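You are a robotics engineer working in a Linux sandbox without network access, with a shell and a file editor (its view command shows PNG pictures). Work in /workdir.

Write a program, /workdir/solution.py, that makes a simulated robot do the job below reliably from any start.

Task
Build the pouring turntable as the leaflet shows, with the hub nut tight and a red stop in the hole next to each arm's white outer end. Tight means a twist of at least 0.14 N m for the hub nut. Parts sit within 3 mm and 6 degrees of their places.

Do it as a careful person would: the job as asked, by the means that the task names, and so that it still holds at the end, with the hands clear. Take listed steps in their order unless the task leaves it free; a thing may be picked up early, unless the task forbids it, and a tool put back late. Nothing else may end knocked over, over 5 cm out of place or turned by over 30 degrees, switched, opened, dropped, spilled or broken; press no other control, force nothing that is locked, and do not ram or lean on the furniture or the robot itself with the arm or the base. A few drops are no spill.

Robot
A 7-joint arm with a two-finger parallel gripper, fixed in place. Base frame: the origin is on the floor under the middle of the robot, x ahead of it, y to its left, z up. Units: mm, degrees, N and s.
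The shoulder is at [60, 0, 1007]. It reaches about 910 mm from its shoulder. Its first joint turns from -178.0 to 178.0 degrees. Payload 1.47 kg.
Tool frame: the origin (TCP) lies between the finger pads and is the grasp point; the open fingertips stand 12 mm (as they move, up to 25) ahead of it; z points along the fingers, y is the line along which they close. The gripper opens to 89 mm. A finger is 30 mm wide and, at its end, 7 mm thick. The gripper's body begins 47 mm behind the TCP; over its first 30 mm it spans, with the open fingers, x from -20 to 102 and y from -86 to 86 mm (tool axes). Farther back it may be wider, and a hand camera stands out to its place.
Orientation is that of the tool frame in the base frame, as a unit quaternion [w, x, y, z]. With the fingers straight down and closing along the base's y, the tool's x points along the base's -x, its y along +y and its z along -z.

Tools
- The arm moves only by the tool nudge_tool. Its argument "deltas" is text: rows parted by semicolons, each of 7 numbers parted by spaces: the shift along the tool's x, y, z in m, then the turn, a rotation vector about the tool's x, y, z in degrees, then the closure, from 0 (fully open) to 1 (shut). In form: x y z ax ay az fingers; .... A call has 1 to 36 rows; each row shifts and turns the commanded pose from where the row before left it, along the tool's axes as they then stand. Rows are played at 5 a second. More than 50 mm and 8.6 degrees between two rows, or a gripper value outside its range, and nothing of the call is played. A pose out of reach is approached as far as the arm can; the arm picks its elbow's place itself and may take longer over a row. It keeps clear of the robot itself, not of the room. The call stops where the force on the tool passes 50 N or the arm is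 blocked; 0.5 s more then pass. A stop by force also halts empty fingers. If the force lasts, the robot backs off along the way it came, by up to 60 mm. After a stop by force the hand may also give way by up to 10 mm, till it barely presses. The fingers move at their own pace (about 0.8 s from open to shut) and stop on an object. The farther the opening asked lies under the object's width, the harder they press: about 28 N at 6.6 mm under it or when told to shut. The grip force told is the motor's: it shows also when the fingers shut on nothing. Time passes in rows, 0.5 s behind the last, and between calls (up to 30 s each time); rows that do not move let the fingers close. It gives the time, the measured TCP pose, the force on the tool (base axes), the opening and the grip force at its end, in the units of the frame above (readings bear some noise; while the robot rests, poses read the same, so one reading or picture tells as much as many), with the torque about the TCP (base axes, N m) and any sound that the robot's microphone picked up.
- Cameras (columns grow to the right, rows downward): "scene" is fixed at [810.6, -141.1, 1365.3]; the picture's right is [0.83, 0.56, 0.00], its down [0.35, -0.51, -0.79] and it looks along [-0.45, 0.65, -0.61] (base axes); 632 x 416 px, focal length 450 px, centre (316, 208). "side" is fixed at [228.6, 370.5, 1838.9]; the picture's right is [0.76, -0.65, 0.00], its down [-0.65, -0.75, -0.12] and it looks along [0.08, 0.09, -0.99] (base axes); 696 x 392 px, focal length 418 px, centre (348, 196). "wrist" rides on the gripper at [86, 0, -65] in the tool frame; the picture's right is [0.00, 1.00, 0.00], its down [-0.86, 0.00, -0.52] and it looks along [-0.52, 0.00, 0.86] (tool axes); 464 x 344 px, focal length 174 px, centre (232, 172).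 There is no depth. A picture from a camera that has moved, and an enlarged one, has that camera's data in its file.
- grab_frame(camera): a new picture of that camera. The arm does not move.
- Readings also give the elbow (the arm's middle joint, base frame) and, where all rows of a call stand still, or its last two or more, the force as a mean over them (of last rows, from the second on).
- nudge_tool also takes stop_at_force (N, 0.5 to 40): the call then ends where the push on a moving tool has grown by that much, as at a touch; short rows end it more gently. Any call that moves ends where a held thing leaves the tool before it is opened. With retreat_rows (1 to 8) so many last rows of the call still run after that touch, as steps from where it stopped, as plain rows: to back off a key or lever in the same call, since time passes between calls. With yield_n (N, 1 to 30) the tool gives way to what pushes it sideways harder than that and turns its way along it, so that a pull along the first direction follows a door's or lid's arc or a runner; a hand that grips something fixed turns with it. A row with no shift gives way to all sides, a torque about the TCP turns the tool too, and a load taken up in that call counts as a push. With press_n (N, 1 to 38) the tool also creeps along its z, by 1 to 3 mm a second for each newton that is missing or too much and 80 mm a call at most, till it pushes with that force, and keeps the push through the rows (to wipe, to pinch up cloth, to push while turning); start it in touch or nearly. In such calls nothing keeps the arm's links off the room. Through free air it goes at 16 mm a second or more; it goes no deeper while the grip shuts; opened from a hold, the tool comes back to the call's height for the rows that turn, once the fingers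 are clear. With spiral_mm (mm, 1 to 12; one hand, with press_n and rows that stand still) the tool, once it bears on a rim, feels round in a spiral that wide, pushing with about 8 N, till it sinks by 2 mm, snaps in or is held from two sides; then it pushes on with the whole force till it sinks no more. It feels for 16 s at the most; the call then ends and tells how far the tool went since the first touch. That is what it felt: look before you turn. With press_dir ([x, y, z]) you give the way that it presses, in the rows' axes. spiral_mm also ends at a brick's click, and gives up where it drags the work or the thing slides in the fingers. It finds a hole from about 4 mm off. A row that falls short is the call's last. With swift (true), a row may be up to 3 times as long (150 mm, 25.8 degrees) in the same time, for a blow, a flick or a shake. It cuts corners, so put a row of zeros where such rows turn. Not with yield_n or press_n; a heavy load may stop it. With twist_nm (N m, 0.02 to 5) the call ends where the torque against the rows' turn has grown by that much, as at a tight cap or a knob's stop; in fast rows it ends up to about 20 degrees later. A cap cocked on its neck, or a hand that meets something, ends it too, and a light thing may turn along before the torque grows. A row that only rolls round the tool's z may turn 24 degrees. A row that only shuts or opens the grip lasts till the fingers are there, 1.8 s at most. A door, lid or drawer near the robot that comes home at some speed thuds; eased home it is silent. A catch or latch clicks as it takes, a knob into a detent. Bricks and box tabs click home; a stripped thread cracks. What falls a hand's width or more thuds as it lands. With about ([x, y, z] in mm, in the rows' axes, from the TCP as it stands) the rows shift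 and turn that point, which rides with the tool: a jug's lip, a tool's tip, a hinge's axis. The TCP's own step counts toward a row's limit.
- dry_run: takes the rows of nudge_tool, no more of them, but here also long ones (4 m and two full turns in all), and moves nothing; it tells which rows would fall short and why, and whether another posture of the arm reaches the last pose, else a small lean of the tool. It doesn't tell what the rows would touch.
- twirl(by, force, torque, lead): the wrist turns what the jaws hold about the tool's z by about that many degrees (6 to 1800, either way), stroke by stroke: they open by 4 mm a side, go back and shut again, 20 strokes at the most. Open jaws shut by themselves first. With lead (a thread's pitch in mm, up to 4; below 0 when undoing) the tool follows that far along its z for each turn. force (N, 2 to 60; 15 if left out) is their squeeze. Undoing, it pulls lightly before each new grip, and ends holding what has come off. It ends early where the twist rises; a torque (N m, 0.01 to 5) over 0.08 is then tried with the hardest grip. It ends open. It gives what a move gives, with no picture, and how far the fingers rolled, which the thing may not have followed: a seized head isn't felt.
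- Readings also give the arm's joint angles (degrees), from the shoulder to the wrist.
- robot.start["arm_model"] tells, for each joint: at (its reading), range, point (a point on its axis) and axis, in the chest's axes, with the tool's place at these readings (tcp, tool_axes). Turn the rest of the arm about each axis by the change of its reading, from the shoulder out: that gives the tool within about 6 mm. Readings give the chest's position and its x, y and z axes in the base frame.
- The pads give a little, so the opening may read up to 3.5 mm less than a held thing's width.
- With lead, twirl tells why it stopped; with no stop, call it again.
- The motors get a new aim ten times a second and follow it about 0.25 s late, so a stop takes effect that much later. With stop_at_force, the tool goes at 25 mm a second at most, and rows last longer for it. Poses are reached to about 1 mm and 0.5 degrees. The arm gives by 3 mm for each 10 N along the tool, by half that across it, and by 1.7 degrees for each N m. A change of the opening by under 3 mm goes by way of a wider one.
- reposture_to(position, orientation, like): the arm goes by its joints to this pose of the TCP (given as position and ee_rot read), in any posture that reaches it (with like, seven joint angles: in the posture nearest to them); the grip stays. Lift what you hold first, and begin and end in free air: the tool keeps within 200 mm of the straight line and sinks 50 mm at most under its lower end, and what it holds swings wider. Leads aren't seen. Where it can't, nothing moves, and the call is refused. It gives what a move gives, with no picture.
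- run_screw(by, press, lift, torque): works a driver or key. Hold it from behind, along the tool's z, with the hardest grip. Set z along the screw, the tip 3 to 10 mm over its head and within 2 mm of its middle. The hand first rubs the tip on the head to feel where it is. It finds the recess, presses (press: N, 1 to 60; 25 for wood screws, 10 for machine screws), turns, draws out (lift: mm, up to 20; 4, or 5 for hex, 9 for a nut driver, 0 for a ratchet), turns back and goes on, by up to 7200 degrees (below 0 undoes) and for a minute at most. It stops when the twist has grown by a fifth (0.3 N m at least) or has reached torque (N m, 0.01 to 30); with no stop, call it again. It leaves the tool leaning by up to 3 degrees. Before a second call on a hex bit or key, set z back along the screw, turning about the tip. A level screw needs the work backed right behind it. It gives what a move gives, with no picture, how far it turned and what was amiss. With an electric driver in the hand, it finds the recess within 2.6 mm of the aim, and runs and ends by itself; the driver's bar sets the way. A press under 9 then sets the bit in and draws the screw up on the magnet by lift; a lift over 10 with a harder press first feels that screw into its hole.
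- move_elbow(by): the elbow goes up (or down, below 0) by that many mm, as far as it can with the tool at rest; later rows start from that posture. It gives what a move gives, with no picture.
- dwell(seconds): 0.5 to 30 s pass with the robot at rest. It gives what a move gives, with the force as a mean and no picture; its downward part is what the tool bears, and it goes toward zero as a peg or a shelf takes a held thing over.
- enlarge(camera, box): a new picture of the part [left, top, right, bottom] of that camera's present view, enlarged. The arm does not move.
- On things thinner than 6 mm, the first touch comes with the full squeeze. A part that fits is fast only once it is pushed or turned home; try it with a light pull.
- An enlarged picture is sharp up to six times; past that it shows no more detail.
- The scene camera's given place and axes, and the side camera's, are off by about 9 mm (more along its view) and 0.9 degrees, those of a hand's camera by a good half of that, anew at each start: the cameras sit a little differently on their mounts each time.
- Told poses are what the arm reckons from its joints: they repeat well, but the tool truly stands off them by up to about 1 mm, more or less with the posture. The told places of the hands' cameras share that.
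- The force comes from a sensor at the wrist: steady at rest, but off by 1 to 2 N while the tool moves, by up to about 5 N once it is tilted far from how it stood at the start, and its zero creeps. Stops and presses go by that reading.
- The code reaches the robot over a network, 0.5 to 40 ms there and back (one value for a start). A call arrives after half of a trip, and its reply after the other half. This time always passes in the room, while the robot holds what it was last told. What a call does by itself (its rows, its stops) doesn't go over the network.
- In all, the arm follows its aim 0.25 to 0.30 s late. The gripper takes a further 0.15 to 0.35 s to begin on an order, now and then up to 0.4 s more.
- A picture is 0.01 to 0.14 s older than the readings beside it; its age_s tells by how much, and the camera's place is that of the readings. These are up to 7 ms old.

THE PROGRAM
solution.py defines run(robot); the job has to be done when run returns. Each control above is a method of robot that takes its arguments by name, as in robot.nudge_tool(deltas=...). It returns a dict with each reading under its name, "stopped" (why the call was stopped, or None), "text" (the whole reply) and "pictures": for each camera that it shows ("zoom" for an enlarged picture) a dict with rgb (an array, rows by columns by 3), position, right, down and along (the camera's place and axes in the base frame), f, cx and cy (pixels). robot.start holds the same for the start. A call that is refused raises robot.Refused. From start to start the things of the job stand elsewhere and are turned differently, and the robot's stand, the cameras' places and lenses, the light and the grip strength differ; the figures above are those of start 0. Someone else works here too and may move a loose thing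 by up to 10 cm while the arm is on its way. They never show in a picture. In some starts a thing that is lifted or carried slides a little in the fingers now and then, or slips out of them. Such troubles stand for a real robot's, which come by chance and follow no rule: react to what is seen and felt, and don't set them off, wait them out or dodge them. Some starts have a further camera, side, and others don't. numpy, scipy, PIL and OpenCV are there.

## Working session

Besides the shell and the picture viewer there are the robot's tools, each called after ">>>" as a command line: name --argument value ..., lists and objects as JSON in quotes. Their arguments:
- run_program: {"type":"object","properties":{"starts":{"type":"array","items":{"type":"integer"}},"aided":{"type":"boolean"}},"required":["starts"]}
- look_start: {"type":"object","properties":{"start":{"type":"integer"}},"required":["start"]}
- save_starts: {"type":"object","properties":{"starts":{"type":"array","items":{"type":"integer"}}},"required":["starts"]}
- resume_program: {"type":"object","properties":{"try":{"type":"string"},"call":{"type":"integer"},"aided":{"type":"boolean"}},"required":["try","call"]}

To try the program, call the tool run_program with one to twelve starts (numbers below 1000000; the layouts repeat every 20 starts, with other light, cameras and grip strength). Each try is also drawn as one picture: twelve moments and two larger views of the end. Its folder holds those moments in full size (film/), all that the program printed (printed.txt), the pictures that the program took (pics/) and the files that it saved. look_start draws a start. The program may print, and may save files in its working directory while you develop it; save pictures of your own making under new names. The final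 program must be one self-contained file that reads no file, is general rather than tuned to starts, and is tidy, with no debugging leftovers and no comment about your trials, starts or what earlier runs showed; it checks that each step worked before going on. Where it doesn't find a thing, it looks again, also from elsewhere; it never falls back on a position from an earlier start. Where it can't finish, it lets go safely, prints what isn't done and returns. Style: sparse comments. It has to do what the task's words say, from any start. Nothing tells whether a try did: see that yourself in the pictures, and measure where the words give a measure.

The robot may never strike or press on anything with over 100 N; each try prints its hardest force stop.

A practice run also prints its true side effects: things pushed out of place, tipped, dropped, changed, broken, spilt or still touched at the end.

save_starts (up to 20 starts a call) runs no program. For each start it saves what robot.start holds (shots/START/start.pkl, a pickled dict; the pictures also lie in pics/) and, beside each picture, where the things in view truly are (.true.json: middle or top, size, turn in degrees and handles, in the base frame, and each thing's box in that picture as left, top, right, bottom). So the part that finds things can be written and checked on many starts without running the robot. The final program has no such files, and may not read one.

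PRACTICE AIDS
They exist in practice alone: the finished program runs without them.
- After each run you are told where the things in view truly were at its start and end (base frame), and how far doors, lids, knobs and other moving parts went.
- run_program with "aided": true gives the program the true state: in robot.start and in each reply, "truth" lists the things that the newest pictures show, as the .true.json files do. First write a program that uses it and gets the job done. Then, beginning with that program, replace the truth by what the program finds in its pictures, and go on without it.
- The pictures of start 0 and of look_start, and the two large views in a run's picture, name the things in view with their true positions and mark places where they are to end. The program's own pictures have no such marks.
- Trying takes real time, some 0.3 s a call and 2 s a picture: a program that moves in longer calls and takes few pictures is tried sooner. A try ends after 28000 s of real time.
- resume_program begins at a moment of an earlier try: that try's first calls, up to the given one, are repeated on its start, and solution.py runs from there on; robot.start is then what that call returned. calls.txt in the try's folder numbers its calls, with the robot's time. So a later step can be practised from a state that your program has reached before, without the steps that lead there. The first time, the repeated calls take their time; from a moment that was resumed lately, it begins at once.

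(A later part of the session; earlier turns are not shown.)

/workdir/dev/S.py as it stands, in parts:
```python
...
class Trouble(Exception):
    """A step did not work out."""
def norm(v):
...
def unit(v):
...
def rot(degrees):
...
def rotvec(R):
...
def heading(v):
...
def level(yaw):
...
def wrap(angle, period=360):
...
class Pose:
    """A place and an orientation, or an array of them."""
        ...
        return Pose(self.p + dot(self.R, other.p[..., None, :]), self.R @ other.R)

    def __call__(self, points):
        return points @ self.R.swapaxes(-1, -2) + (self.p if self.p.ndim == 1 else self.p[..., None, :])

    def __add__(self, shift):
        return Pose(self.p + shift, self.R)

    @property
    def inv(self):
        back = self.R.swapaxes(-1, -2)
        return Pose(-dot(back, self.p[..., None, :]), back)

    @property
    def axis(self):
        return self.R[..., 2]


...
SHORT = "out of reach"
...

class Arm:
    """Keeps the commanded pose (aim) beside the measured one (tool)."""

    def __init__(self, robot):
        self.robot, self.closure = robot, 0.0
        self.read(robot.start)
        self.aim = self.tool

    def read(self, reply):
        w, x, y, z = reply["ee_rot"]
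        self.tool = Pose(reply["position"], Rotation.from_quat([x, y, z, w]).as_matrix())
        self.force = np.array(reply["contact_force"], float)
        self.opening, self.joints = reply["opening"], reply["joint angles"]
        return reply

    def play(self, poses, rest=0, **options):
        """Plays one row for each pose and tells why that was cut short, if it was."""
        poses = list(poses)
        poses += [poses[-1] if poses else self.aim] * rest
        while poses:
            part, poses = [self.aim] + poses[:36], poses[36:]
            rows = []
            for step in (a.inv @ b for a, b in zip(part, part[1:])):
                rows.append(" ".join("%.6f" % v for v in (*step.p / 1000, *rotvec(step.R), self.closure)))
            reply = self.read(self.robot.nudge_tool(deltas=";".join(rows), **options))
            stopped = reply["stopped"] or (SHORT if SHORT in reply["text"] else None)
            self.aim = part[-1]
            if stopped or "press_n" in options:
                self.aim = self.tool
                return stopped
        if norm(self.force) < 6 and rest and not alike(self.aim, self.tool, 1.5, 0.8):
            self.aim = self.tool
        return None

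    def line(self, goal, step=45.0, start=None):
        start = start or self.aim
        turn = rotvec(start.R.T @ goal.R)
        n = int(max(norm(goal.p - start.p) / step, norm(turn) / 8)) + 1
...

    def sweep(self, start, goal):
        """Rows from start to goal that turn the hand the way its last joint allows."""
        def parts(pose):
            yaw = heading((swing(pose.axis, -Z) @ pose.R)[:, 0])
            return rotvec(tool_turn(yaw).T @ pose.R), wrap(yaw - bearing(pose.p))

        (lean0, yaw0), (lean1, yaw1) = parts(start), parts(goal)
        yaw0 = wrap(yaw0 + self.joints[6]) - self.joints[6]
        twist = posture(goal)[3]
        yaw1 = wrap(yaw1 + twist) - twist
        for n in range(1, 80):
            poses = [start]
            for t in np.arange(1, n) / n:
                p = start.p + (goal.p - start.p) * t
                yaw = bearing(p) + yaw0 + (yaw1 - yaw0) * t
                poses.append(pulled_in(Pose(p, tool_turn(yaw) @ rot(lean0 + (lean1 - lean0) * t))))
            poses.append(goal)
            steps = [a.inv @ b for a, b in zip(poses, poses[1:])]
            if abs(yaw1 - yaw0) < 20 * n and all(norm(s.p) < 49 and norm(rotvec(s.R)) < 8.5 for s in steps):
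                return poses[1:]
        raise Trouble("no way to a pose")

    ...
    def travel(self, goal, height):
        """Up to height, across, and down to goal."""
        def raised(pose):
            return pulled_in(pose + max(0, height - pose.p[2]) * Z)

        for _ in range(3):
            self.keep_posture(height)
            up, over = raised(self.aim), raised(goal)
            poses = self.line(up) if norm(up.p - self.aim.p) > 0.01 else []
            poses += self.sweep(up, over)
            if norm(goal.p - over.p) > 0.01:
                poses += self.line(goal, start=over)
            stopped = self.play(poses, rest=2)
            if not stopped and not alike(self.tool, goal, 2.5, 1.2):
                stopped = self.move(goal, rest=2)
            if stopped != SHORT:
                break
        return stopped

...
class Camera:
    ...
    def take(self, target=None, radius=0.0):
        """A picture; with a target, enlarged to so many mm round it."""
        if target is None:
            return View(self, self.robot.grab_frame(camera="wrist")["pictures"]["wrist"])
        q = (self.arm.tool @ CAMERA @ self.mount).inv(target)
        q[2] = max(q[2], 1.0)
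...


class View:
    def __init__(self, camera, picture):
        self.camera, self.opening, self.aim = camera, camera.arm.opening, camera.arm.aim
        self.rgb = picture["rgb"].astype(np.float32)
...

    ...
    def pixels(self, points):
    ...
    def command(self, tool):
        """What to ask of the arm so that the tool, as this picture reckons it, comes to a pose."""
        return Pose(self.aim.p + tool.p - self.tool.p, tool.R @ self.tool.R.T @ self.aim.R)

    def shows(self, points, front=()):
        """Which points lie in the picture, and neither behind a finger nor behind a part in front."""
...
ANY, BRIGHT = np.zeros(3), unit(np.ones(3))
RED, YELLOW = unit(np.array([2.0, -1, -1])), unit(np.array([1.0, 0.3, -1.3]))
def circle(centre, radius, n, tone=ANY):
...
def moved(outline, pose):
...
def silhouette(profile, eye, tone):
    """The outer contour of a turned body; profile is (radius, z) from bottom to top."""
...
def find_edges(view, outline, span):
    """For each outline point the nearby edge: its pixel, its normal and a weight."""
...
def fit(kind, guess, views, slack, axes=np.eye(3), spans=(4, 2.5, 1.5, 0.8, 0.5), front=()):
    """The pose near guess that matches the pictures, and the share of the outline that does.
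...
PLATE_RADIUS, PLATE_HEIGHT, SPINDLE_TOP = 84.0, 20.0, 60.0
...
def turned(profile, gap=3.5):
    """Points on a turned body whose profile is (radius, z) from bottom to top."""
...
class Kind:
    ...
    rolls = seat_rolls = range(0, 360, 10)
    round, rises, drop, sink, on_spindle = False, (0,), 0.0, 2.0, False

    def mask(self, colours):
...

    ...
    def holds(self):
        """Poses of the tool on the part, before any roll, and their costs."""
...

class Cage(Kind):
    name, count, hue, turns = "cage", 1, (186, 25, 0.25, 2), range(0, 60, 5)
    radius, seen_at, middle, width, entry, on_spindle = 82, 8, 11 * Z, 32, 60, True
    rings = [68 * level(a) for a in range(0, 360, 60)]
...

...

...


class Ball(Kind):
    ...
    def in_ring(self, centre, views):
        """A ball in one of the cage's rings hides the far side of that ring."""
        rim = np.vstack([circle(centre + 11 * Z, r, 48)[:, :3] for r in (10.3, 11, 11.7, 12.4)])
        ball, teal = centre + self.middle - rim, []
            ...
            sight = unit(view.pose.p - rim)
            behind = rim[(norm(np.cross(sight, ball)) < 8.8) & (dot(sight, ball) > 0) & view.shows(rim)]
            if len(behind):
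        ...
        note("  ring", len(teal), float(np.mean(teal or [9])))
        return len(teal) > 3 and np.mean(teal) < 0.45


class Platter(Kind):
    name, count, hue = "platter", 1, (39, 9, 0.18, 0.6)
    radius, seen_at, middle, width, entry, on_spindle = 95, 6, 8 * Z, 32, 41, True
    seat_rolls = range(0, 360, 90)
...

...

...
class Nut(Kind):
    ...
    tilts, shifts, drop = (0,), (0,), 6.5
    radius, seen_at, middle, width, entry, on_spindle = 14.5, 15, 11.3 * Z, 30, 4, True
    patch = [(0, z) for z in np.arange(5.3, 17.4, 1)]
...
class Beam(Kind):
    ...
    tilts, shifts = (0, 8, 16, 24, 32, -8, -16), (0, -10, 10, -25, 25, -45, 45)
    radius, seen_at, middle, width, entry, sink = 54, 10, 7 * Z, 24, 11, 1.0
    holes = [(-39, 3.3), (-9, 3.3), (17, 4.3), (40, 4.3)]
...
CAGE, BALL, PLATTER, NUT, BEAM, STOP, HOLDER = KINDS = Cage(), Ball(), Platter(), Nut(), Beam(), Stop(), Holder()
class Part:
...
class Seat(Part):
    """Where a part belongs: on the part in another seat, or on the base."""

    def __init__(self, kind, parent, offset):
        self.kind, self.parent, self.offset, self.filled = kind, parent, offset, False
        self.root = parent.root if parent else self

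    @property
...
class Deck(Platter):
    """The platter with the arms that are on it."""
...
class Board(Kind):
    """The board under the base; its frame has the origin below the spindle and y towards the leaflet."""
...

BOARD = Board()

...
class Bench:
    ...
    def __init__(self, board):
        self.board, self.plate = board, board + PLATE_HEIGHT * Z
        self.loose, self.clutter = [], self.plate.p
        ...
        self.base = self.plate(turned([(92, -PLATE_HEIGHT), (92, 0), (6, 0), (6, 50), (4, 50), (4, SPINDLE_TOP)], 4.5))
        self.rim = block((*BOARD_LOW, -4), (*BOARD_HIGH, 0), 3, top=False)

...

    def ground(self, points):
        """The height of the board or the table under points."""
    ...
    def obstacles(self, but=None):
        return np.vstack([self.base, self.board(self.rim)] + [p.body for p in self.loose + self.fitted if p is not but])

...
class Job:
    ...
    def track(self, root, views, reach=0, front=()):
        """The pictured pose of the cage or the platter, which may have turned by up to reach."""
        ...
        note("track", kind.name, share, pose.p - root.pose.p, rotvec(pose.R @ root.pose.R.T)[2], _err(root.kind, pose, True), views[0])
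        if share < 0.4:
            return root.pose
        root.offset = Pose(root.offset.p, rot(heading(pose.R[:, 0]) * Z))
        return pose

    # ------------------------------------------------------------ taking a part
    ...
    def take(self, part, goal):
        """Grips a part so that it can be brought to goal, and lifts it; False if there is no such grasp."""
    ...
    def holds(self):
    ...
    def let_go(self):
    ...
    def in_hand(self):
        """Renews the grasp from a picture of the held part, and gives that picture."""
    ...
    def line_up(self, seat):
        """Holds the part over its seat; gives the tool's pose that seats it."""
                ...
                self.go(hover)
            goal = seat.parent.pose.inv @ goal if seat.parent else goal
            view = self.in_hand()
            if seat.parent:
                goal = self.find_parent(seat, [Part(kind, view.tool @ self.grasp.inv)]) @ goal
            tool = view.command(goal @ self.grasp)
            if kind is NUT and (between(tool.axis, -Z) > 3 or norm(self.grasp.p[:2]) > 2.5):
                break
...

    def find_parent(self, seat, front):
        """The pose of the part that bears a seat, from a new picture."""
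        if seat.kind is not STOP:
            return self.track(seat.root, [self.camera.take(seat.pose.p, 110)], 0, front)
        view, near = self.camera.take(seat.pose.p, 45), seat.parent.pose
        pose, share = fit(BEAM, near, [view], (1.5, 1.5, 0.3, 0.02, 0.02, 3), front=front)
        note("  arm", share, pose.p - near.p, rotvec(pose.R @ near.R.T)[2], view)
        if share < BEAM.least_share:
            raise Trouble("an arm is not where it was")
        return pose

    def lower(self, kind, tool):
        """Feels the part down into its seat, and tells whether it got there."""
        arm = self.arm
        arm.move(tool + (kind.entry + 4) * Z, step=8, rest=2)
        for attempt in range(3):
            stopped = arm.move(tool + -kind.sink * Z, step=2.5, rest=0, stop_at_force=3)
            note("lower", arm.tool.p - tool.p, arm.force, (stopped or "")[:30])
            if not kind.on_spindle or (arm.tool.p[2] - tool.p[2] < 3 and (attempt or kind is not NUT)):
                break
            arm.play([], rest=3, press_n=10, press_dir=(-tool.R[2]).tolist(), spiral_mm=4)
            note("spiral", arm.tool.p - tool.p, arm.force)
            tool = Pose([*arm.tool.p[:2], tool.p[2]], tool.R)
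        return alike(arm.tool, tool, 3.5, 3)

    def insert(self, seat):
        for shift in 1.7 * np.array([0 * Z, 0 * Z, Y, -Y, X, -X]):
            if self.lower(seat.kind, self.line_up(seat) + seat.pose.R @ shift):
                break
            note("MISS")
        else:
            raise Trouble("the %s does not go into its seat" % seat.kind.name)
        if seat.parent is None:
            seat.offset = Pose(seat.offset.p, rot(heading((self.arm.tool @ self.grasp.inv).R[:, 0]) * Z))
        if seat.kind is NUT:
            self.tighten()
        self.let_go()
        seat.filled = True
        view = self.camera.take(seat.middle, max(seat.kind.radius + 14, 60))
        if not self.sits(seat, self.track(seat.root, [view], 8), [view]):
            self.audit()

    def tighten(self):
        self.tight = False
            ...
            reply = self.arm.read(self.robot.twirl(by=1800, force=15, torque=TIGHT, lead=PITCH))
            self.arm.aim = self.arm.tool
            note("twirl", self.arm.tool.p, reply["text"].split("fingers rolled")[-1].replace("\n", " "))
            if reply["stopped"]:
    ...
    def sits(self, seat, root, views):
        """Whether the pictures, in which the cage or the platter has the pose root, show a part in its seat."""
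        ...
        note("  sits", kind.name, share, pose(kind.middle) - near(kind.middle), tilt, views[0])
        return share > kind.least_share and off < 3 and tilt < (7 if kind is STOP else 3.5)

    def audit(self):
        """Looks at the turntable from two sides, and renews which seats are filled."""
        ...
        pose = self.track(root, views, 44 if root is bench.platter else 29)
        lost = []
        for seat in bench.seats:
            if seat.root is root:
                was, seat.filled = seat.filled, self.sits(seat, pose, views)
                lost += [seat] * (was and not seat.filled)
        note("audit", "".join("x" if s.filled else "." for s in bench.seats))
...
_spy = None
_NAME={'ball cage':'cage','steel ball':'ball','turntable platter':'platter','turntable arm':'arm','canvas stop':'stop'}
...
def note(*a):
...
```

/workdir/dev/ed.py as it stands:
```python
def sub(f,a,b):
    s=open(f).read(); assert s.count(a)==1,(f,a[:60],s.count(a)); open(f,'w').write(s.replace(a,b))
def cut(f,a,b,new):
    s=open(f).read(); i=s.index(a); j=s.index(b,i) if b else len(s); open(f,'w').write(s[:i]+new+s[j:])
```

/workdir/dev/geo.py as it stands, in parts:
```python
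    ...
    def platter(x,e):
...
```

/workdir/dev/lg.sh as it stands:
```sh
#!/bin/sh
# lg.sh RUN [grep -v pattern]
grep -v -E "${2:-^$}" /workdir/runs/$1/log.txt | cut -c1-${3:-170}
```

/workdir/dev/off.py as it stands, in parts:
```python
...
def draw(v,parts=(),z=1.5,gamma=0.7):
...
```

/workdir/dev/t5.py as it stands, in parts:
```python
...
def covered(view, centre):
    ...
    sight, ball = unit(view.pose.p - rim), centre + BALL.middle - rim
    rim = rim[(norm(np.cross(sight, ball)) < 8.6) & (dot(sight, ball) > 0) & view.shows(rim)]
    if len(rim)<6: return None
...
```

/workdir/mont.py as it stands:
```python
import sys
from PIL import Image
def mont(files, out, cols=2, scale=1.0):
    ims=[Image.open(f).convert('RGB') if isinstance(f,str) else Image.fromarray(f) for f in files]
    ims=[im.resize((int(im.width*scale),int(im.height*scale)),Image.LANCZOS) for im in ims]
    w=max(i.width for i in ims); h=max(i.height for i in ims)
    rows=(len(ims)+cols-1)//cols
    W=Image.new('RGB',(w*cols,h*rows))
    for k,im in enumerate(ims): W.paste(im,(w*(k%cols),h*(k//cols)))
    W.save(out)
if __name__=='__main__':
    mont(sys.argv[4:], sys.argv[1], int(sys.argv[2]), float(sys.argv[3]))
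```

```bash
cd /workdir/dev
python3 - <<'E'
from ed import *
import re
cut('p1_arm.py','class Arm:','    def sweep(','''class Arm:
    """Moves the tool; every move is reckoned from the measured pose."""

    def __init__(self, robot):
        self.robot, self.closure = robot, 0.0
        self.read(robot.start)

    def read(self, reply):
        w, x, y, z = reply["ee_rot"]
        self.tool = Pose(reply["position"], Rotation.from_quat([x, y, z, w]).as_matrix())
        self.force = np.array(reply["contact_force"], float)
        self.opening, self.joints = reply["opening"], reply["joint angles"]
        return reply

    def play(self, poses, rest=0, **options):
        """Plays one row for each pose and tells why that was cut short, if it was."""
        poses = [self.tool, *poses]
        poses += poses[-1:] * rest
        steps = [a.inv @ b for a, b in zip(poses, poses[1:])]
        rows = [" ".join("%.6f" % v for v in (*step.p / 1000, *rotvec(step.R), self.closure)) for step in steps]
        for k in range(0, len(rows), 36):
            reply = self.read(self.robot.nudge_tool(deltas=";".join(rows[k:k + 36]), **options))
            if reply["stopped"] or SHORT in reply["text"]:
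                return reply["stopped"] or SHORT
        return None

    def move(self, goal, step=45.0, rest=1, **options):
        return self.play(line(self.tool, goal, step), rest, **options)

''')
sub('p1_arm.py','''class Arm:''','''def line(start, goal, step=45.0):
    turn = rotvec(start.R.T @ goal.R)
    n = int(max(norm(goal.p - start.p) / step, norm(turn) / 8)) + 1
    return [Pose(start.p + (goal.p - start.p) * t, start.R @ rot(turn * t)) for t in np.arange(1, n + 1) / n]


class Arm:''')
s=open('p1_arm.py').read()
s=s.replace('            self.aim = self.tool\n','').replace('self.aim','self.tool')
s=s.replace("poses = self.line(up) if","poses = line(self.tool, up) if").replace("self.line(goal, start=over)","line(over, goal)")
open('p1_arm.py','w').write(s)
sub('p2_view.py','self.camera, self.opening, self.aim = camera, camera.arm.opening, camera.arm.aim','self.camera, self.opening, self.reading = camera, camera.arm.opening, camera.arm.tool')
sub('p2_view.py','Pose(self.aim.p + tool.p - self.tool.p, tool.R @ self.tool.R.T @ self.aim.R)','Pose(self.reading.p + tool.p - self.tool.p, tool.R @ self.tool.R.T @ self.reading.R)')
s=open('p6_job.py').read()
s=s.replace('            self.arm.aim = self.arm.tool\n','').replace('arm.aim','arm.tool')
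open('p6_job.py','w').write(s)
# ball test
sub('p4_parts.py','''[circle(centre + 11 * Z, r, 48)[:, :3] for r in (10.3, 11, 11.7, 12.4)]''','''[circle(centre + z * Z, r, 72)[:, :3] for r, z in ((12.4, 11), (11.6, 11), (10.8, 11), (10.1, 9.5))]''')
sub('p4_parts.py','< 8.8) &','< 8.6) &')
sub('p4_parts.py','return len(teal) > 3 and np.mean(teal) < 0.45','return len(teal) > 3 and bool(np.mean(teal) < 0.45)')
# base as a seat
sub('p4_parts.py','''class Cage(Kind):''','''class Base(Kind):
    name, middle = "base", 0 * Z
    body = turned([(92, -PLATE_HEIGHT), (92, 0), (6, 0), (6, 50), (4, 50), (4, SPINDLE_TOP)], 4.5)

    def outline(self, eye):
        return circle(0 * Z, PLATE_RADIUS, 120, BRIGHT)


class Cage(Kind):''')
sub('p4_parts.py','BOARD = Board()','BOARD, BASE = Board(), Base()')
sub('p4_parts.py','''        self.root = parent.root if parent else self
''','''        self.root = parent.root if parent and parent.parent else self
''')
sub('p4_parts.py','"""Where a part belongs: on the part in another seat, or on the base."""','"""Where a part belongs on its parent; the root is the cage or the platter that it turns with."""')
sub('p4_parts.py','round, rises, drop, sink, on_spindle = False, (0,), 0.0, 2.0, False','round, rises, drop, sink, touch = False, (0,), 0.0, 2.0, 3')
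sub('p4_parts.py','entry, on_spindle = 82, 8, 11 * Z, 32, 60, True','entry, touch = 82, 8, 11 * Z, 32, 60, 9')
sub('p4_parts.py','entry, on_spindle = 95, 6, 8 * Z, 32, 41, True','entry, touch = 95, 6, 8 * Z, 32, 41, 9')
sub('p4_parts.py','entry, on_spindle = 14.5, 15, 11.3 * Z, 30, 4, True','entry = 14.5, 15, 11.3 * Z, 30, 4')
sub('p4_parts.py','entry, sink = 54, 10, 7 * Z, 24, 11, 1.0','entry, sink, touch = 54, 10, 7 * Z, 24, 11, 1.0, 4')
cut('p5_scene.py','        self.board, self.plate = board','        self.rim =','''        self.board, self.loose, self.clutter = board, [], board.p
        self.base = Seat(BASE, None, board + PLATE_HEIGHT * Z)
        self.base.filled = True
        self.cage = Seat(CAGE, self.base, Pose(0 * Z))
        self.platter = Seat(PLATTER, self.base, Pose(2 * BALL.radius * Z))
        arms = [Seat(BEAM, self.platter, Pose(83 * level(a) + 8 * Z, rot(a * Z))) for a in range(0, 360, 90)]
        self.seats = [self.base, self.cage, *(Seat(BALL, self.cage, Pose(ring)) for ring in CAGE.rings),
                      self.platter, Seat(NUT, self.platter, Pose(30.3 * Z)),
                      *arms, *(Seat(STOP, arm, Pose([40, 0, 2])) for arm in arms)]
''')
sub('p5_scene.py','''    @property
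    def fitted''','''    @property
    def plate(self):
        return self.base.pose

    @property
    def fitted''')
sub('p5_scene.py','np.vstack([self.base, self.board(self.rim)]','np.vstack([self.board(self.rim)]')
sub('p6_job.py','''        if share < 0.4:
            return root.pose
        root.offset = Pose(root.offset.p, rot(heading(pose.R[:, 0]) * Z))
        return pose
''','''        if share < 0.35:
            raise Trouble("the %s is not where it was" % kind.name)
        self.bench.follow(root, pose)
        return pose
''')
sub('p5_scene.py','''    def ground(self, points):''','''    def follow(self, root, pose):
        """Takes over where the cage or the platter is; the base may have slid under it."""
        self.base.offset += (pose.p - self.plate.p) * [1, 1, 0]
        root.offset = Pose(root.offset.p, rot(heading(pose.R[:, 0] @ self.plate.R) * Z))

    def ground(self, points):''')
sub('p6_job.py','''            goal = seat.parent.pose.inv @ goal if seat.parent else goal
            view = self.in_hand()
            if seat.parent:
                goal = self.find_parent(seat, [Part(kind, view.tool @ self.grasp.inv)]) @ goal
            tool = view.command(goal @ self.grasp)
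''','''            goal, view = seat.parent.pose.inv @ goal, self.in_hand()
            parent = self.find_parent(seat, [Part(kind, view.tool @ self.grasp.inv)])
            tool = view.command(parent @ goal @ self.grasp)
''')
cut('p6_job.py','    def find_parent','    def tighten','''    def find_parent(self, seat, front):
        """The pose of the part that bears a seat, from a new picture; the platter hides the base."""
        kind, near = seat.parent.kind, seat.parent.pose
        if seat.kind is PLATTER:
            return near
        view = self.camera.take(seat.pose.p, 45 if kind is BEAM else 110)
        if kind in (CAGE, PLATTER):
            return self.track(seat.root, [view], 0, front)
        pose, share = fit(kind, near, [view], (1.5, 1.5, 0.3, 0.02, 0.02, 3), front=front * (kind is BEAM))
        note("  parent", kind.name, share, pose.p - near.p, rotvec(pose.R @ near.R.T)[2], view)
        if share < 0.35:
            raise Trouble("the %s is not where it was" % kind.name)
        return pose

    def lower(self, kind, tool):
        """Feels the part down into its seat, and tells whether it got there."""
        arm = self.arm
        for above in (5, 2.5):
            arm.move(tool + (kind.entry + above) * Z, step=8, rest=1)
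            note("  over", (arm.tool.p - tool.p)[:2])
        stopped = arm.move(tool + -kind.sink * Z, step=2.5, rest=0, stop_at_force=kind.touch)
        note("lower", arm.tool.p - tool.p, arm.force, (stopped or "")[:30])
        if kind is NUT:
            arm.play([], rest=3, press_n=10, press_dir=(-tool.R[2]).tolist(), spiral_mm=3)
            note("spiral", arm.tool.p - tool.p, arm.force)
        off = arm.tool.p - tool.p
        return self.holds() and off[2] < (2 if kind is NUT else 3.5) and norm(off[:2]) < 4.5

    def insert(self, seat):
        for shift in 1.5 * np.array([0 * Z, 0 * Z, Y, -Y, X, -X]):
            if self.lower(seat.kind, self.line_up(seat) + seat.pose.R @ shift):
                break
            note("MISS")
            self.arm.move(self.arm.tool + 12 * Z, step=4)
        else:
            raise Trouble("the %s does not go into its seat" % seat.kind.name)
        if seat is seat.root:
            self.bench.follow(seat, self.arm.tool @ self.grasp.inv)
        if seat.kind is NUT:
            self.tighten()
        self.let_go()
        seat.filled = True
        view = self.camera.take(seat.middle, max(seat.kind.radius + 14, 60))
        if not self.sits(seat, self.track(seat.root, [view], 8), [view]):
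            self.audit()

''')
sub('p6_job.py','''lost += [seat] * (was and not seat.filled)''','''lost |= was and not seat.filled''')
sub('p6_job.py','''        lost = []
''','''        lost = False
''')
sub('p6_job.py','''        return share > kind.least_share and off < 3 and tilt < (7 if kind is STOP else 3.5)''','''        return bool(share > kind.least_share and off < 3 and tilt < (7 if kind is STOP else 3.5))''')
E
grep -n "aim" p*.py; ./mk.sh; python3 -m pyflakes S.py 2>/dev/null | head; python3 -c "import S"
```

```text
(no output)
```

>>> run_program --starts '[1,2,8,16]' --aided true

```text
start 1: the program ran to its end; ended at 604 s after 365 calls; force stops 0; side effects: none; picture: runs/012_start1/film.png
truly, at the start (base frame, mm): ball cage middle [735.0, 276.0, 749.0], turned 9.0 degrees; steel ball middle [542.0, 209.0, 750.0], turned -173.0 degrees; steel ball middle [416.0, 359.0, 750.0], turned -77.0 degrees; steel ball middle [539.0, 364.0, 750.0], turned 123.0 degrees; steel ball middle [522.0, 140.0, 739.0], turned 102.0 degrees; steel ball middle [594.0, 385.0, 750.0], turned 74.0 degrees; steel ball middle [619.0, 419.0, 750.0], turned -24.0 degrees; turntable platter middle [334.0, 735.0, 756.0], turned -132.0 degrees; turntable arm middle [82.0, 683.0, 748.0], turned 43.0 degrees; canvas stop middle [228.0, 422.0, 747.0], turned -54.0 degrees; turntable arm middle [242.0, 646.0, 748.0], turned -49.0 degrees; canvas stop middle [276.0, 368.0, 747.0], turned 47.0 degrees; turntable arm middle [206.0, 565.0, 748.0], turned 45.0 degrees; canvas stop middle [353.0, 342.0, 758.0], turned 130.0 degrees; turntable arm middle [247.0, 524.0, 748.0], turned 45.0 degrees; canvas stop middle [349.0, 302.0, 747.0], turned -15.0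 degrees
truly, at the end (base frame, mm): ball cage middle [459.0, 488.0, 769.0], turned 5.0 degrees; steel ball middle [527.0, 494.0, 770.0], turned -151.0 degrees; steel ball middle [430.0, 428.0, 770.0], turned -75.0 degrees; steel ball middle [498.0, 432.0, 770.0], turned 131.0 degrees; steel ball middle [421.0, 545.0, 770.0], turned 111.0 degrees; steel ball middle [391.0, 483.0, 770.0], turned 95.0 degrees; steel ball middle [489.0, 549.0, 770.0], turned -4.0 degrees; turntable platter middle [460.0, 488.0, 795.0], turned -135.0 degrees; turntable arm middle [519.0, 547.0, 795.0], turned 45.0 degrees; canvas stop middle [228.0, 422.0, 747.0], turned -54.0 degrees; turntable arm middle [401.0, 430.0, 795.0], turned -135.0 degrees; canvas stop middle [276.0, 368.0, 747.0], turned 47.0 degrees; turntable arm middle [401.0, 548.0, 795.0], turned 134.0 degrees; canvas stop middle [353.0, 342.0, 758.0], turned 130.0 degrees; turntable arm middle [518.0, 429.0, 795.0], turned -46.0 degrees; canvas stop middle [349.0, 302.0, 747.0], turned -15.0 degrees
Not done: no loose platter was found

start 2: the program ran to its end; ended at 629 s after 378 calls; force stops 0; side effects: none; picture: runs/012_start2/film.png
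truly, at the start (base frame, mm): ball cage middle [508.0, 313.0, 749.0], turned -46.0 degrees; steel ball middle [413.0, 108.0, 739.0], turned -41.0 degrees; steel ball middle [432.0, 397.0, 750.0], turned 81.0 degrees; steel ball middle [251.0, 374.0, 750.0], turned -136.0 degrees; steel ball middle [414.0, 227.0, 750.0], turned 153.0 degrees; steel ball middle [277.0, 246.0, 739.0], turned -149.0 degrees; steel ball middle [459.0, 197.0, 750.0], turned 17.0 degrees; turntable platter middle [139.0, 743.0, 756.0], turned -49.0 degrees; turntable arm middle [-86.0, 639.0, 748.0], turned 114.0 degrees; canvas stop middle [163.0, 511.0, 758.0], turned -9.0 degrees; turntable arm middle [16.0, 590.0, 748.0], turned -148.0 degrees; canvas stop middle [141.0, 378.0, 747.0], turned -131.0 degrees; turntable arm middle [64.0, 565.0, 748.0], turned 45.0 degrees; canvas stop middle [184.0, 366.0, 758.0], turned 79.0 degrees; turntable arm middle [105.0, 524.0, 748.0], turned 45.0 degrees; canvas stop middle [193.0, 326.0, 747.0], turned 131.0 degrees
truly, at the end (base frame, mm): ball cage middle [318.0, 488.0, 769.0], turned -25.0 degrees; steel ball middle [380.0, 460.0, 770.0], turned -31.0 degrees; steel ball middle [257.0, 516.0, 770.0], turned 101.0 degrees; steel ball middle [311.0, 555.0, 770.0], turned -119.0 degrees; steel ball middle [262.0, 448.0, 770.0], turned -177.0 degrees; steel ball middle [374.0, 528.0, 770.0], turned -139.0 degrees; steel ball middle [325.0, 420.0, 770.0], turned 46.0 degrees; turntable platter middle [318.0, 488.0, 795.0], turned -45.0 degrees; turntable arm middle [378.0, 429.0, 795.0], turned -45.0 degrees; canvas stop middle [163.0, 511.0, 758.0], turned -9.0 degrees; turntable arm middle [377.0, 547.0, 795.0], turned 45.0 degrees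; canvas stop middle [141.0, 378.0, 747.0], turned -131.0 degrees; turntable arm middle [259.0, 546.0, 795.0], turned 136.0 degrees; canvas stop middle [185.0, 366.0, 758.0], turned 79.0 degrees; turntable arm middle [260.0, 428.0, 795.0], turned -135.0 degrees; canvas stop middle [193.0, 326.0, 747.0], turned 131.0 degrees
Not done: no loose platter was found

start 8: the program ran to its end; ended at 632 s after 364 calls; force stops 0; side effects: none; picture: runs/012_start8/film.png
truly, at the start (base frame, mm): ball cage middle [795.0, 342.0, 749.0], turned -34.0 degrees; steel ball middle [522.0, 316.0, 750.0], turned -159.0 degrees; steel ball middle [604.0, 109.0, 739.0], turned 176.0 degrees; steel ball middle [699.0, 163.0, 750.0], turned 9.0 degrees; steel ball middle [583.0, 381.0, 750.0], turned -61.0 degrees; steel ball middle [696.0, 229.0, 750.0], turned 103.0 degrees; steel ball middle [708.0, 419.0, 750.0], turned 138.0 degrees; turntable platter middle [339.0, 743.0, 756.0], turned -45.0 degrees; turntable arm middle [104.0, 722.0, 748.0], turned 19.0 degrees; canvas stop middle [355.0, 554.0, 758.0], turned 137.0 degrees; turntable arm middle [200.0, 641.0, 748.0], turned 45.0 degrees; canvas stop middle [341.0, 501.0, 758.0], turned 60.0 degrees; turntable arm middle [241.0, 600.0, 748.0], turned 45.0 degrees; canvas stop middle [367.0, 375.0, 747.0], turned -62.0 degrees; turntable arm middle [282.0, 559.0, 748.0], turned 45.0 degrees; canvas stop middle [426.0, 369.0, 760.0], turned -45.0 degrees
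truly, at the end (base frame, mm): ball cage middle [496.0, 523.0, 769.0], turned -55.0 degrees; steel ball middle [535.0, 468.0, 770.0], turned -148.0 degrees; steel ball middle [524.0, 585.0, 770.0], turned 175.0 degrees; steel ball middle [563.0, 529.0, 770.0], turned 59.0 degrees; steel ball middle [457.0, 579.0, 770.0], turned -41.0 degrees; steel ball middle [428.0, 518.0, 770.0], turned 143.0 degrees; steel ball middle [467.0, 462.0, 770.0], turned 157.0 degrees; turntable platter middle [495.0, 524.0, 795.0], turned -44.0 degrees; turntable arm middle [437.0, 465.0, 795.0], turned -134.0 degrees; canvas stop middle [355.0, 554.0, 758.0], turned 137.0 degrees; turntable arm middle [435.0, 582.0, 795.0], turned 136.0 degrees; canvas stop middle [341.0, 501.0, 758.0], turned 60.0 degrees; turntable arm middle [554.0, 466.0, 795.0], turned -45.0 degrees; canvas stop middle [367.0, 375.0, 747.0], turned -62.0 degrees; turntable arm middle [553.0, 583.0, 795.0], turned 46.0 degrees; canvas stop middle [426.0, 369.0, 760.0], turned -45.0 degrees
Not done: no loose platter was found

start 16: the program ran to its end; ended at 653 s after 390 calls; force stops 0; side effects: none; picture: runs/012_start16/film.png
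truly, at the start (base frame, mm): ball cage middle [589.0, 312.0, 749.0], turned 144.0 degrees; steel ball middle [396.0, 248.0, 750.0], turned 54.0 degrees; steel ball middle [284.0, 238.0, 739.0], turned 114.0 degrees; steel ball middle [406.0, 406.0, 750.0], turned 114.0 degrees; steel ball middle [469.0, 241.0, 750.0], turned 75.0 degrees; steel ball middle [436.0, 101.0, 750.0], turned -78.0 degrees; steel ball middle [365.0, 366.0, 750.0], turned -16.0 degrees; turntable platter middle [162.0, 707.0, 756.0], turned -45.0 degrees; turntable arm middle [-87.0, 677.0, 748.0], turned -114.0 degrees; canvas stop middle [192.0, 544.0, 758.0], turned 68.0 degrees; turntable arm middle [23.0, 606.0, 748.0], turned 45.0 degrees; canvas stop middle [124.0, 391.0, 747.0], turned 151.0 degrees; turntable arm middle [64.0, 565.0, 748.0], turned 45.0 degrees; canvas stop middle [223.0, 347.0, 758.0], turned -163.0 degrees; turntable arm middle [105.0, 524.0, 748.0], turned 45.0 degrees; canvas stop middle [291.0, 347.0, 758.0], turned -60.0 degrees
truly, at the end (base frame, mm): ball cage middle [318.0, 488.0, 769.0], turned 165.0 degrees; steel ball middle [252.0, 505.0, 770.0], turned 84.0 degrees; steel ball middle [384.0, 471.0, 770.0], turned 125.0 degrees; steel ball middle [271.0, 439.0, 770.0], turned -165.0 degrees; steel ball middle [300.0, 553.0, 770.0], turned 104.0 degrees; steel ball middle [336.0, 422.0, 770.0], turned -39.0 degrees; steel ball middle [366.0, 535.0, 770.0], turned -16.0 degrees; turntable platter middle [318.0, 488.0, 795.0], turned -46.0 degrees; turntable arm middle [376.0, 429.0, 795.0], turned -45.0 degrees; canvas stop middle [192.0, 544.0, 758.0], turned 68.0 degrees; turntable arm middle [259.0, 547.0, 795.0], turned 135.0 degrees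; canvas stop middle [124.0, 391.0, 747.0], turned 151.0 degrees; turntable arm middle [259.0, 430.0, 795.0], turned -135.0 degrees; canvas stop middle [223.0, 347.0, 758.0], turned -163.0 degrees; turntable arm middle [377.0, 546.0, 795.0], turned 45.0 degrees; canvas stop middle [291.0, 347.0, 758.0], turned -60.0 degrees
Not done: no loose platter was found
```

```bash
cd /workdir/dev; ./lg.sh 012_start2 'elbow|inspect|gripped|pregrasp|plan|ring|over|File|ball|track cage' 150 | tail -62 | cut -c1-150; for s in 1 8 16; do grep -E 'TROUBLE|MISS|PARK|REPO|stopped n|twirl|spiral|audit' ../runs/012_start$s/log.txt | cut -c1-120; done
```

```text
187  226 audit xxxxxxxx..........
200  245 inhand platter 0.65 [-0.6  0.1  0.7] [-0.1 -0.2 -0.1] <pic 200>
203  251 lower [ 0.1  0.2 -0.3] [-1.1 -5.2  3.4] 
206  255 track platter 0.62 [-1.5  0.1 -0.2] 0.51 yaw_err 0.3 <pic 206>
206  255   sits platter 0.65 [0.  0.1 0.1] 0.26 <pic 206>
220  273 inhand hub nut 0.83 [-1.   0.1  1. ] [ 0.2 -0.8  0. ] <pic 220>
221  273 track platter 0.63 [-0.2 -0.1 -0.1] -0.12 yaw_err 0.2 <pic 221>
224  277 lower [-0.2  0.6  4.1] [-0.7 -0.3 -0.1] stopped in row 3: the force on
225  285   stopped nudge_tool stopped in row 3: it sank and bears again, or is held from two sides; the commanded pose is now the measured one
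225  285 spiral [-0.4 -1.7 -0.2] [ 0.2 -0.7  0.6]
226  349 twirl [317.7 486.7 843.6] : 1090.0 strokes: 7
227  410 twirl [318.3 486.7 839.6] : 900.0 strokes: 6
228  434   stopped twirl the twist at the wrist rose to the torque asked for
228  434 twirl [318.4 486.5 838.7] : 134.0 strokes: 3 stopped: the twist at the wrist rose to the torque asked for
231  438 track platter 0.41 [ 0.5 -0.3 -0.1] -0.29 yaw_err -0.1 <pic 231>
231  438   sits hub nut 0.76 [-0.1 -0.3  0.1] 1.38 <pic 231>
236  450 track platter 0.52 [ 0.4 -0.3  0.3] 0.17 yaw_err 0.1 <pic 234>
236  450   sits platter 0.52 [-0.  0.  0.] 0.13 <pic 234>
236  450   sits hub nut 0.72 [ 0.  -0.4  0.1] 0.24 <pic 234>
236  450   sits arm 0.20 [ 0.7 -0.4 -3.1] 2.50 <pic 234>
236  450   sits arm 0.17 [-2.3  0.3 -1.1] 6.58 <pic 234>
236  450   sits arm 0.17 [-1.6  1.4 -2.1] 8.49 <pic 234>
236  450   sits arm 0.17 [-0.  -0.5 -5.6] 4.16 <pic 234>
236  450   sits stop 0.06 [-0.6 -0.9 -1.2] 2.67 <pic 234>
236  450   sits stop 0.02 [ 0.1  0.2 -0. ] 2.14 <pic 234>
236  450   sits stop 0.14 [ 0.1 -0.5 -1.3] 7.65 <pic 234>
236  450   sits stop 0.02 [ 1.3 -1.3  0.2] 0.64 <pic 234>
236  450 audit xxxxxxxxxx........
249  474 inhand arm 0.99 [ 0.9 -0.1  0.5] [ 1.3  0.6 -0.1] <pic 249>
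250  474 track platter 0.52 [-0.1  0.3  0. ] 0.14 yaw_err 0.2 <pic 250>
253  478 lower [-0.1  0.6  0.2] [-1.1 -0.8  1.8] 
256  482 track platter 0.81 [ 0.2  0.1 -0.1] 0.44 yaw_err -0.3 <pic 256>
256  482   sits arm 0.90 [0.1 0.2 0.2] 0.53 <pic 256>
268  499 inhand arm 0.98 [-0.2 -0.1  0.2] [ 0.4 -0.3 -0.1] <pic 268>
269  499 track platter 0.80 [-0.3  0.   0.2] 0.18 yaw_err -0.2 <pic 269>
272  503 lower [-0.1 -0.3 -0.3] [-0.6 -0.4  2.5] 
275  507 track platter 0.85 [-0.4 -0.5 -0.2] -0.35 yaw_err 0.5 <pic 275>
275  507   sits arm 0.93 [-0.1 -0.  -0.1] 1.15 <pic 275>
288  526 inhand arm 0.98 [ 0.1  0.  -0.1] [-0.3  0.2  0.1] <pic 288>
289  526 track platter 0.79 [-0.2 -0.3 -0.3] -0.25 yaw_err 0.3 <pic 289>
292  530 lower [0.6 0.3 0.1] [-0.3  0.   1.4] 
295  534 track platter 0.84 [ 0.5  0.2 -0.8] 0.13 yaw_err 0.4 <pic 295>
295  534   sits arm 0.94 [ 0.1 -0.   0.2] 0.49 <pic 295>
308  558 inhand arm 0.98 [-0.5 -0.1  1. ] [ 0.9 -0.3  0.2] <pic 308>
309  558 track platter 0.89 [-0.  -0.3  0.1] 0.03 yaw_err 0.4 <pic 309>
312  562 lower [-0.6 -0.1 -0.3] [-0.5 -0.2  0. ] 
315  566 track platter 0.90 [-0.4 -0.  -0.3] -0.21 yaw_err 0.2 <pic 315>
315  566   sits arm 0.91 [-0.2 -0.3 -0.3] 0.50 <pic 315>
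320  576 track platter 0.84 [ 0.4 -0.1 -0.3] 0.16 yaw_err 0.4 <pic 318>
320  576   sits platter 0.27 [-0.  -0.1  0.2] 0.13 <pic 318>
320  576   sits hub nut 0.88 [-0.   0.3  0.5] 0.27 <pic 318>
320  576   sits arm 0.93 [-0.1 -0.2 -0.3] 0.23 <pic 318>
320  576   sits arm 0.78 [-0.1  0.1  0.1] 0.44 <pic 318>
320  576   sits arm 0.90 [-0.2 -0.1  0.1] 0.21 <pic 318>
320  576   sits arm 0.85 [ 0.3 -0.   0.2] 0.13 <pic 318>
320  576   sits stop 0.10 [ 0.3 -1.5  0.1] 2.44 <pic 318>
320  576   sits stop 0.13 [-2.1 -1.9  0.1] 5.03 <pic 318>
320  576   sits stop 0.09 [-0.4 -0.6 -2. ] 4.43 <pic 318>
320  576   sits stop 0.10 [1.1 3.4 0.8] 4.88 <pic 318>
320  576 audit xxxxxxxx.xxxxx....
334  588 survey stop:86(e2) stop:84(e10) stop:82(e2) stop:83(e2)
378  630 TROUBLE no loose platter was found
169  207 audit xxxxxxxx..........
206  266   stopped nudge_tool stopped in row 3: it sank and bears again, or is held from two sides; the commanded pose i
206  266 spiral [-1.  -1.1 -0.3] [ 0.4 -0.7  0.8]
207  331 twirl [459.  488.3 845. ] : 1080.0 strokes: 7
208  392 twirl [459.5 487.9 842. ] : 890.0 strokes: 6
209  426   stopped twirl the twist at the wrist rose to the torque asked for
209  426 twirl [459.4 488.4 841.3] : 183.0 strokes: 4 stopped: the twist at the wrist rose to the torque asked for
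212  429 TROUBLE the platter is not where it was
312  554 audit xxxxxxxx.xxxxx....
365  604 TROUBLE no loose platter was found
 66   86 audit xx..x.............
 89  119 audit xx.xx.............
177  227 audit xxxxxxxx..........
215  286   stopped nudge_tool stopped in row 3: it sank and bears again, or is held from two sides; the commanded pose i
215  286 spiral [-0.9 -0.8  0.6] [0.3 0.  0.6]
216  350 twirl [494.7 523.3 844.1] : 1060.0 strokes: 7
217  413 twirl [494.8 524.  840.5] : 900.0 strokes: 6
218  448   stopped twirl the twist at the wrist rose to the torque asked for
218  448 twirl [494.  523.1 839.3] : 226.0 strokes: 4 stopped: the twist at the wrist rose to the torque asked for
226  462 audit xxxxxxxxxx........
310  581 audit xxxxxxxx.xxxxx....
364  632 TROUBLE no loose platter was found
174  217 audit xxxxxxxx..........
210  275   stopped nudge_tool stopped in row 3: it sank and bears again, or is held from two sides; the commanded pose i
210  275 spiral [-0.2 -2.4  0.4] [-0.3 -0.2 -0.1]
211  341 twirl [317.2 487.2 847. ] : 1090.0 strokes: 7
212  403 twirl [316.9 487.4 845.4] : 890.0 strokes: 6
213  429   stopped twirl the twist at the wrist rose to the torque asked for
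213  429 twirl [316.8 487.5 845. ] : 132.0 strokes: 3 stopped: the twist at the wrist rose to the torque asked for
222  446 audit xxxxxxxxxx........
297  548 TROUBLE the grip missed the arm
332  599 audit xxxxxxxx.xxxxx....
390  653 TROUBLE no loose platter was found
```

```bash
cd /workdir/dev; python3 - <<'E'
from off import *
from S import *
job,F=play('012_start1',212)
print(open('/tmp/off.txt').read()[-600:])
b=job.bench; ims=[]
ns=[k+1 for k,c in enumerate(S._spy.calls) if c[0]=='enlarge']
for n in (ns[-1],ns[-2],ns[-7]):
    v=view(job,n); pose,sh=fit(PLATTER,b.platter.pose,[v],(1.5,1.5,.3,.02,.02,3)); print(n,sh)
    o=moved(PLATTER.outline(pose.inv(v.pose.p)),pose); o=o[v.shows(o[:,:3])]
    uv,nn,w=find_edges(v,o,3); d=((uv-v.pixels(o[:,:3]))*nn).sum(1)
    import cv2
    im=draw(v,z=1.4)
    for u,ww,dd in zip((v.pixels(o[:,:3])+.5)*1.4,w,d): cv2.circle(im,tuple(int(k) for k in u),1,(0,255,0) if ww>.5 and abs(dd)<.8 else (255,0,0) if ww>.5 else (0,80,255),-1)
    ims.append(im)
mont(ims,'/tmp/m.png',2)
E
```

```text
ed nudge_tool stopped in row 3: it sank and bears again, or is held from two sides; the commanded pose is now the measured one
206  266 spiral [-1.  -1.1 -0.3] [ 0.4 -0.7  0.8]
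207  331 twirl [459.  488.3 845. ] : 1080.0 strokes: 7
208  392 twirl [459.5 487.9 842. ] : 890.0 strokes: 6
209  426   stopped twirl the twist at the wrist rose to the torque asked for
209  426 twirl [459.4 488.4 841.3] : 183.0 strokes: 4 stopped: the twist at the wrist rose to the torque asked for
212  429 track platter 0.35 [ 0.   0.1 -0.1] -0.39 yaw_err 0.4 <pic 212>
212  429 TROUBLE the platter is not where it was

212 0.3435110237409141
202 0.4584253423634276
188 0.6150882262508237
```

View /tmp/m.png

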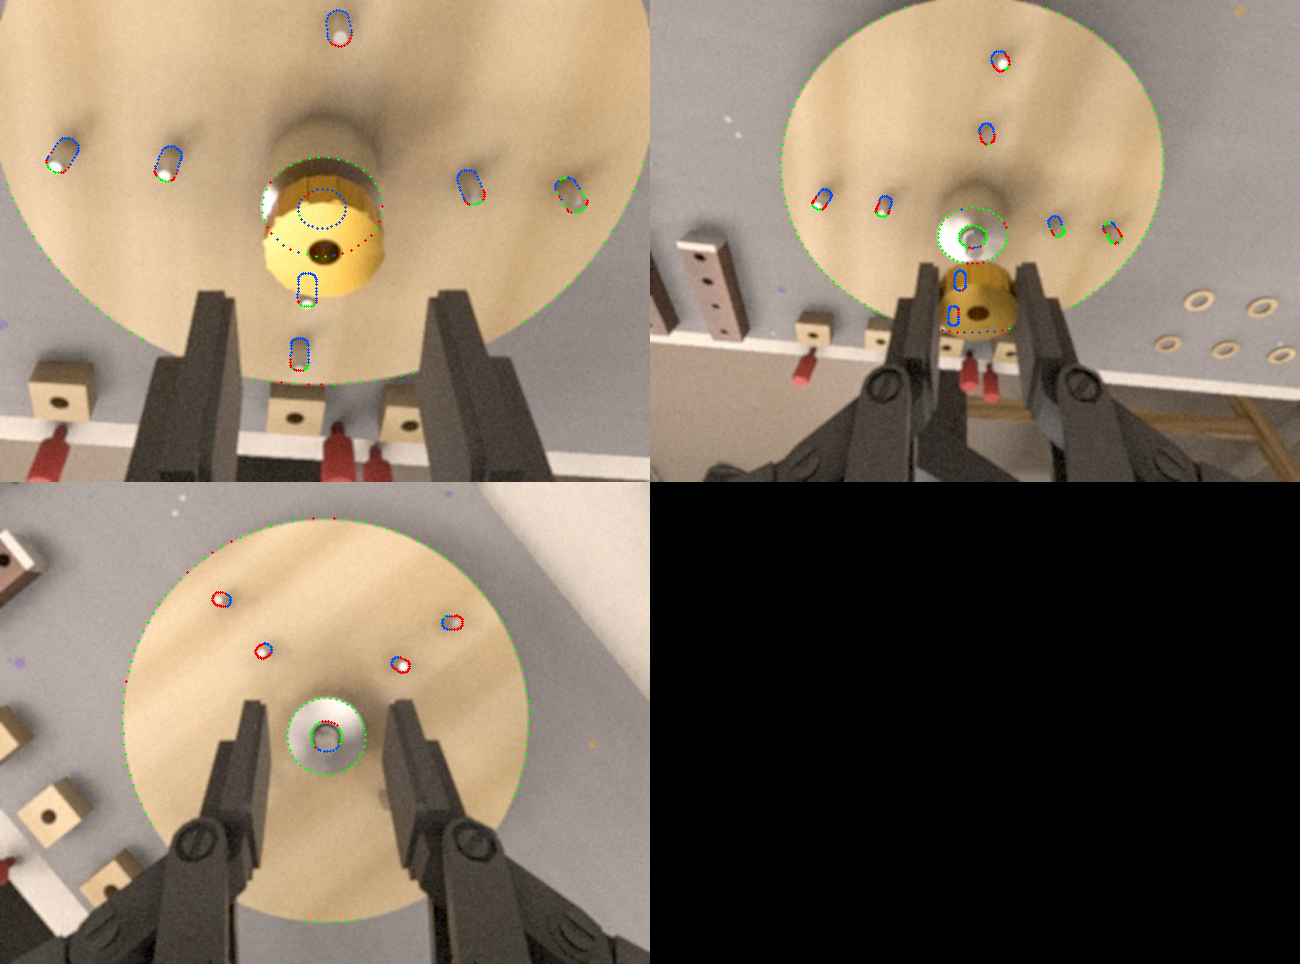

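```bash
cd /workdir/dev; cat > hook.py <<'E'
"""Replays tries offline and pickles every fit() made by chosen Job methods, with the truth at that moment."""
import sys,pickle,copy
from off import *
from S import *
def collect(run):
    out=[]; real=S.fit
    def spy(kind,guess,views,slack,axes=np.eye(3),spans=(4,2.5,1.5,0.8,0.5),front=()):
        r=real(kind,guess,views,slack,axes,spans,front)
        f=sys._getframe(1)
        while f.f_code.co_name.startswith('<'): f=f.f_back
        if f.f_code.co_name in('track','in_hand','find_parent','sits','take'):
            vs=[]
            for v in views:
                w=copy.copy(v); w.rgb=v.rgb.astype(np.uint8); w.camera=types.SimpleNamespace(mount=v.camera.mount,gain=v.camera.gain); vs.append(w)
            out.append(dict(who=f.f_code.co_name,kind=type(kind).__name__,arms=getattr(kind,'arms',None),guess=guess,views=vs,slack=slack,axes=axes,spans=spans,front=[(type(p.kind).__name__,p.pose) for p in front],pose=r[0],share=r[1],truth=S._spy.truth,n=len(S._spy.calls)))
        return r
    S.fit=spy; play(run); S.fit=real
    pickle.dump(out,open('/tmp/fits_%s.pkl'%run,'wb'))
def K(name,arms=None): return Deck(arms) if name=='Deck' else getattr(S,name.upper())
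def load(run):
    F=pickle.load(open('/tmp/fits_%s.pkl'%run,'rb'))
    for f in F:
        f['run']=run; f['front']=[Part(K(k),p) for k,p in f['front']]
        for v in f['views']: v.rgb=v.rgb.astype(np.float32)
    return F
def true(f,kind,pose):
    T=[t for t in f['truth'] if S._NAME.get(t['name'])==kind.name]
    mid=pose({'stop':17,'platter':15,'cage':8}.get(kind.name,kind.middle[2])*Z)
    t=min(T,key=lambda t:norm(mid-t['centre'])); return mid-t['centre'],t
if __name__=='__main__':
    for r in sys.argv[1:]: collect(r)
E
time (python3 hook.py 012_start1 012_start2 & python3 hook.py 012_start8 012_start16; wait) 2>&1 | grep -v -E '^ |Traceback' | tail -5
cat > t6.py <<'E'
from hook import *
F=[f for s in (1,2,8,16) for f in load('012_start%d'%s)]
def outline(tone,prof):
    def o(self,eye):
        pins = [moved(silhouette(prof, eye - c, tone), Pose(c)) for c in self.pins]
        return np.vstack([silhouette([(95, 0), (95, 8)], eye, YELLOW), circle(30 * Z, 6.35, 30, -BRIGHT), circle(30 * Z, 16, 40), *pins])
    return o
D=[f for f in F if f['kind']=='Deck' and len(f['arms'])==0]
for name,tone in (('Y',-YELLOW),('any',ANY),('YB',-unit(YELLOW+BRIGHT)),('B',-BRIGHT)):
  for prof in ([(3,8),(3,17.5)],[(3,8),(3,17.5),(1.5,19)]):
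    Platter.outline=outline(tone,prof); R=[]
    for f in D:
        pose,sh=fit(Deck([]),f['guess']@Pose(0*Z,rot(1.0*Z)),f['views'],f['slack'],front=f['front'])
        R.append((sh,wrap(heading(pose.R[:,0])-true(f,PLATTER,pose)[1]['yaw'],90)))
    R=np.array(R); print(name,len(prof),'share min/med %.2f %.2f'%(R[:,0].min(),np.median(R[:,0])),'yaw',R[:,1])
E
python3 t6.py
```

```text
S.Missing: no loose platter was found
S.Missing: no loose platter was found
S.Missing: no loose platter was found
S.Missing: no loose platter was found
Y 2 share min/med 0.34 0.58 yaw [ 0.4  0.8  0.4  0.9  0.8  0.2  0.5  0.3  0.2 -0.1  0.1  0.6  0.1  0.2  0.1  0.1  0.1  0.3  0.4 -0.3 -0.2 -0.1]
Y 3 share min/med 0.35 0.59 yaw [ 0.4  0.8  0.4  1.   0.8  0.3  0.6  0.3  0.2 -0.1  0.1  1.4  0.1  0.2  0.1  0.1  0.1  0.3  0.4 -0.3 -0.2 -0.1]
any 2 share min/med 0.67 0.79 yaw [ 3.   0.4  0.4  0.2  0.2  0.1  0.2  0.1  0.1 -0.  -0.  -0.   0.1  0.2  0.1  0.1  0.   0.2  0.2 -0.2 -0.1 -0.3]
any 3 share min/med 0.65 0.79 yaw [ 3.   0.4  0.4  0.2  0.1  0.2  0.2  0.1  0.1 -0.  -0.  -0.   0.1  0.2  0.1  0.1  0.1  0.2  0.2 -0.2 -0.1 -0.3]
YB 2 share min/med 0.68 0.79 yaw [ 0.4  0.4  0.4  0.2  0.3  0.2  0.2  0.1  0.1 -0.  -0.  -0.   0.1  0.1  0.1  0.1 -0.   0.2  0.2 -0.2 -0.1 -0.2]
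YB 3 share min/med 0.63 0.80 yaw [ 0.4  0.4  0.4  0.2  0.2  0.2  0.2  0.1  0.1 -0.  -0.  -0.1  0.1  0.1  0.1  0.1 -0.   0.2  0.2 -0.2 -0.1 -0.2]
B 2 share min/med 0.66 0.78 yaw [ 0.4  0.4  0.3  0.2  0.3  0.2  0.2  0.1  0.1 -0.  -0.  -0.   0.1  0.1  0.1  0.1  0.   0.2  0.2 -0.2 -0.1 -0.2]
B 3 share min/med 0.62 0.79 yaw [ 0.4  0.4  0.3  0.2  0.3  0.2  0.2  0.1  0.1 -0.  -0.  -0.   0.1  0.1  0.1  0.1  0.   0.2  0.2 -0.2 -0.1 -0.2]
real	1m3.233s
user	2m3.303s
sys	0m0.803s
```

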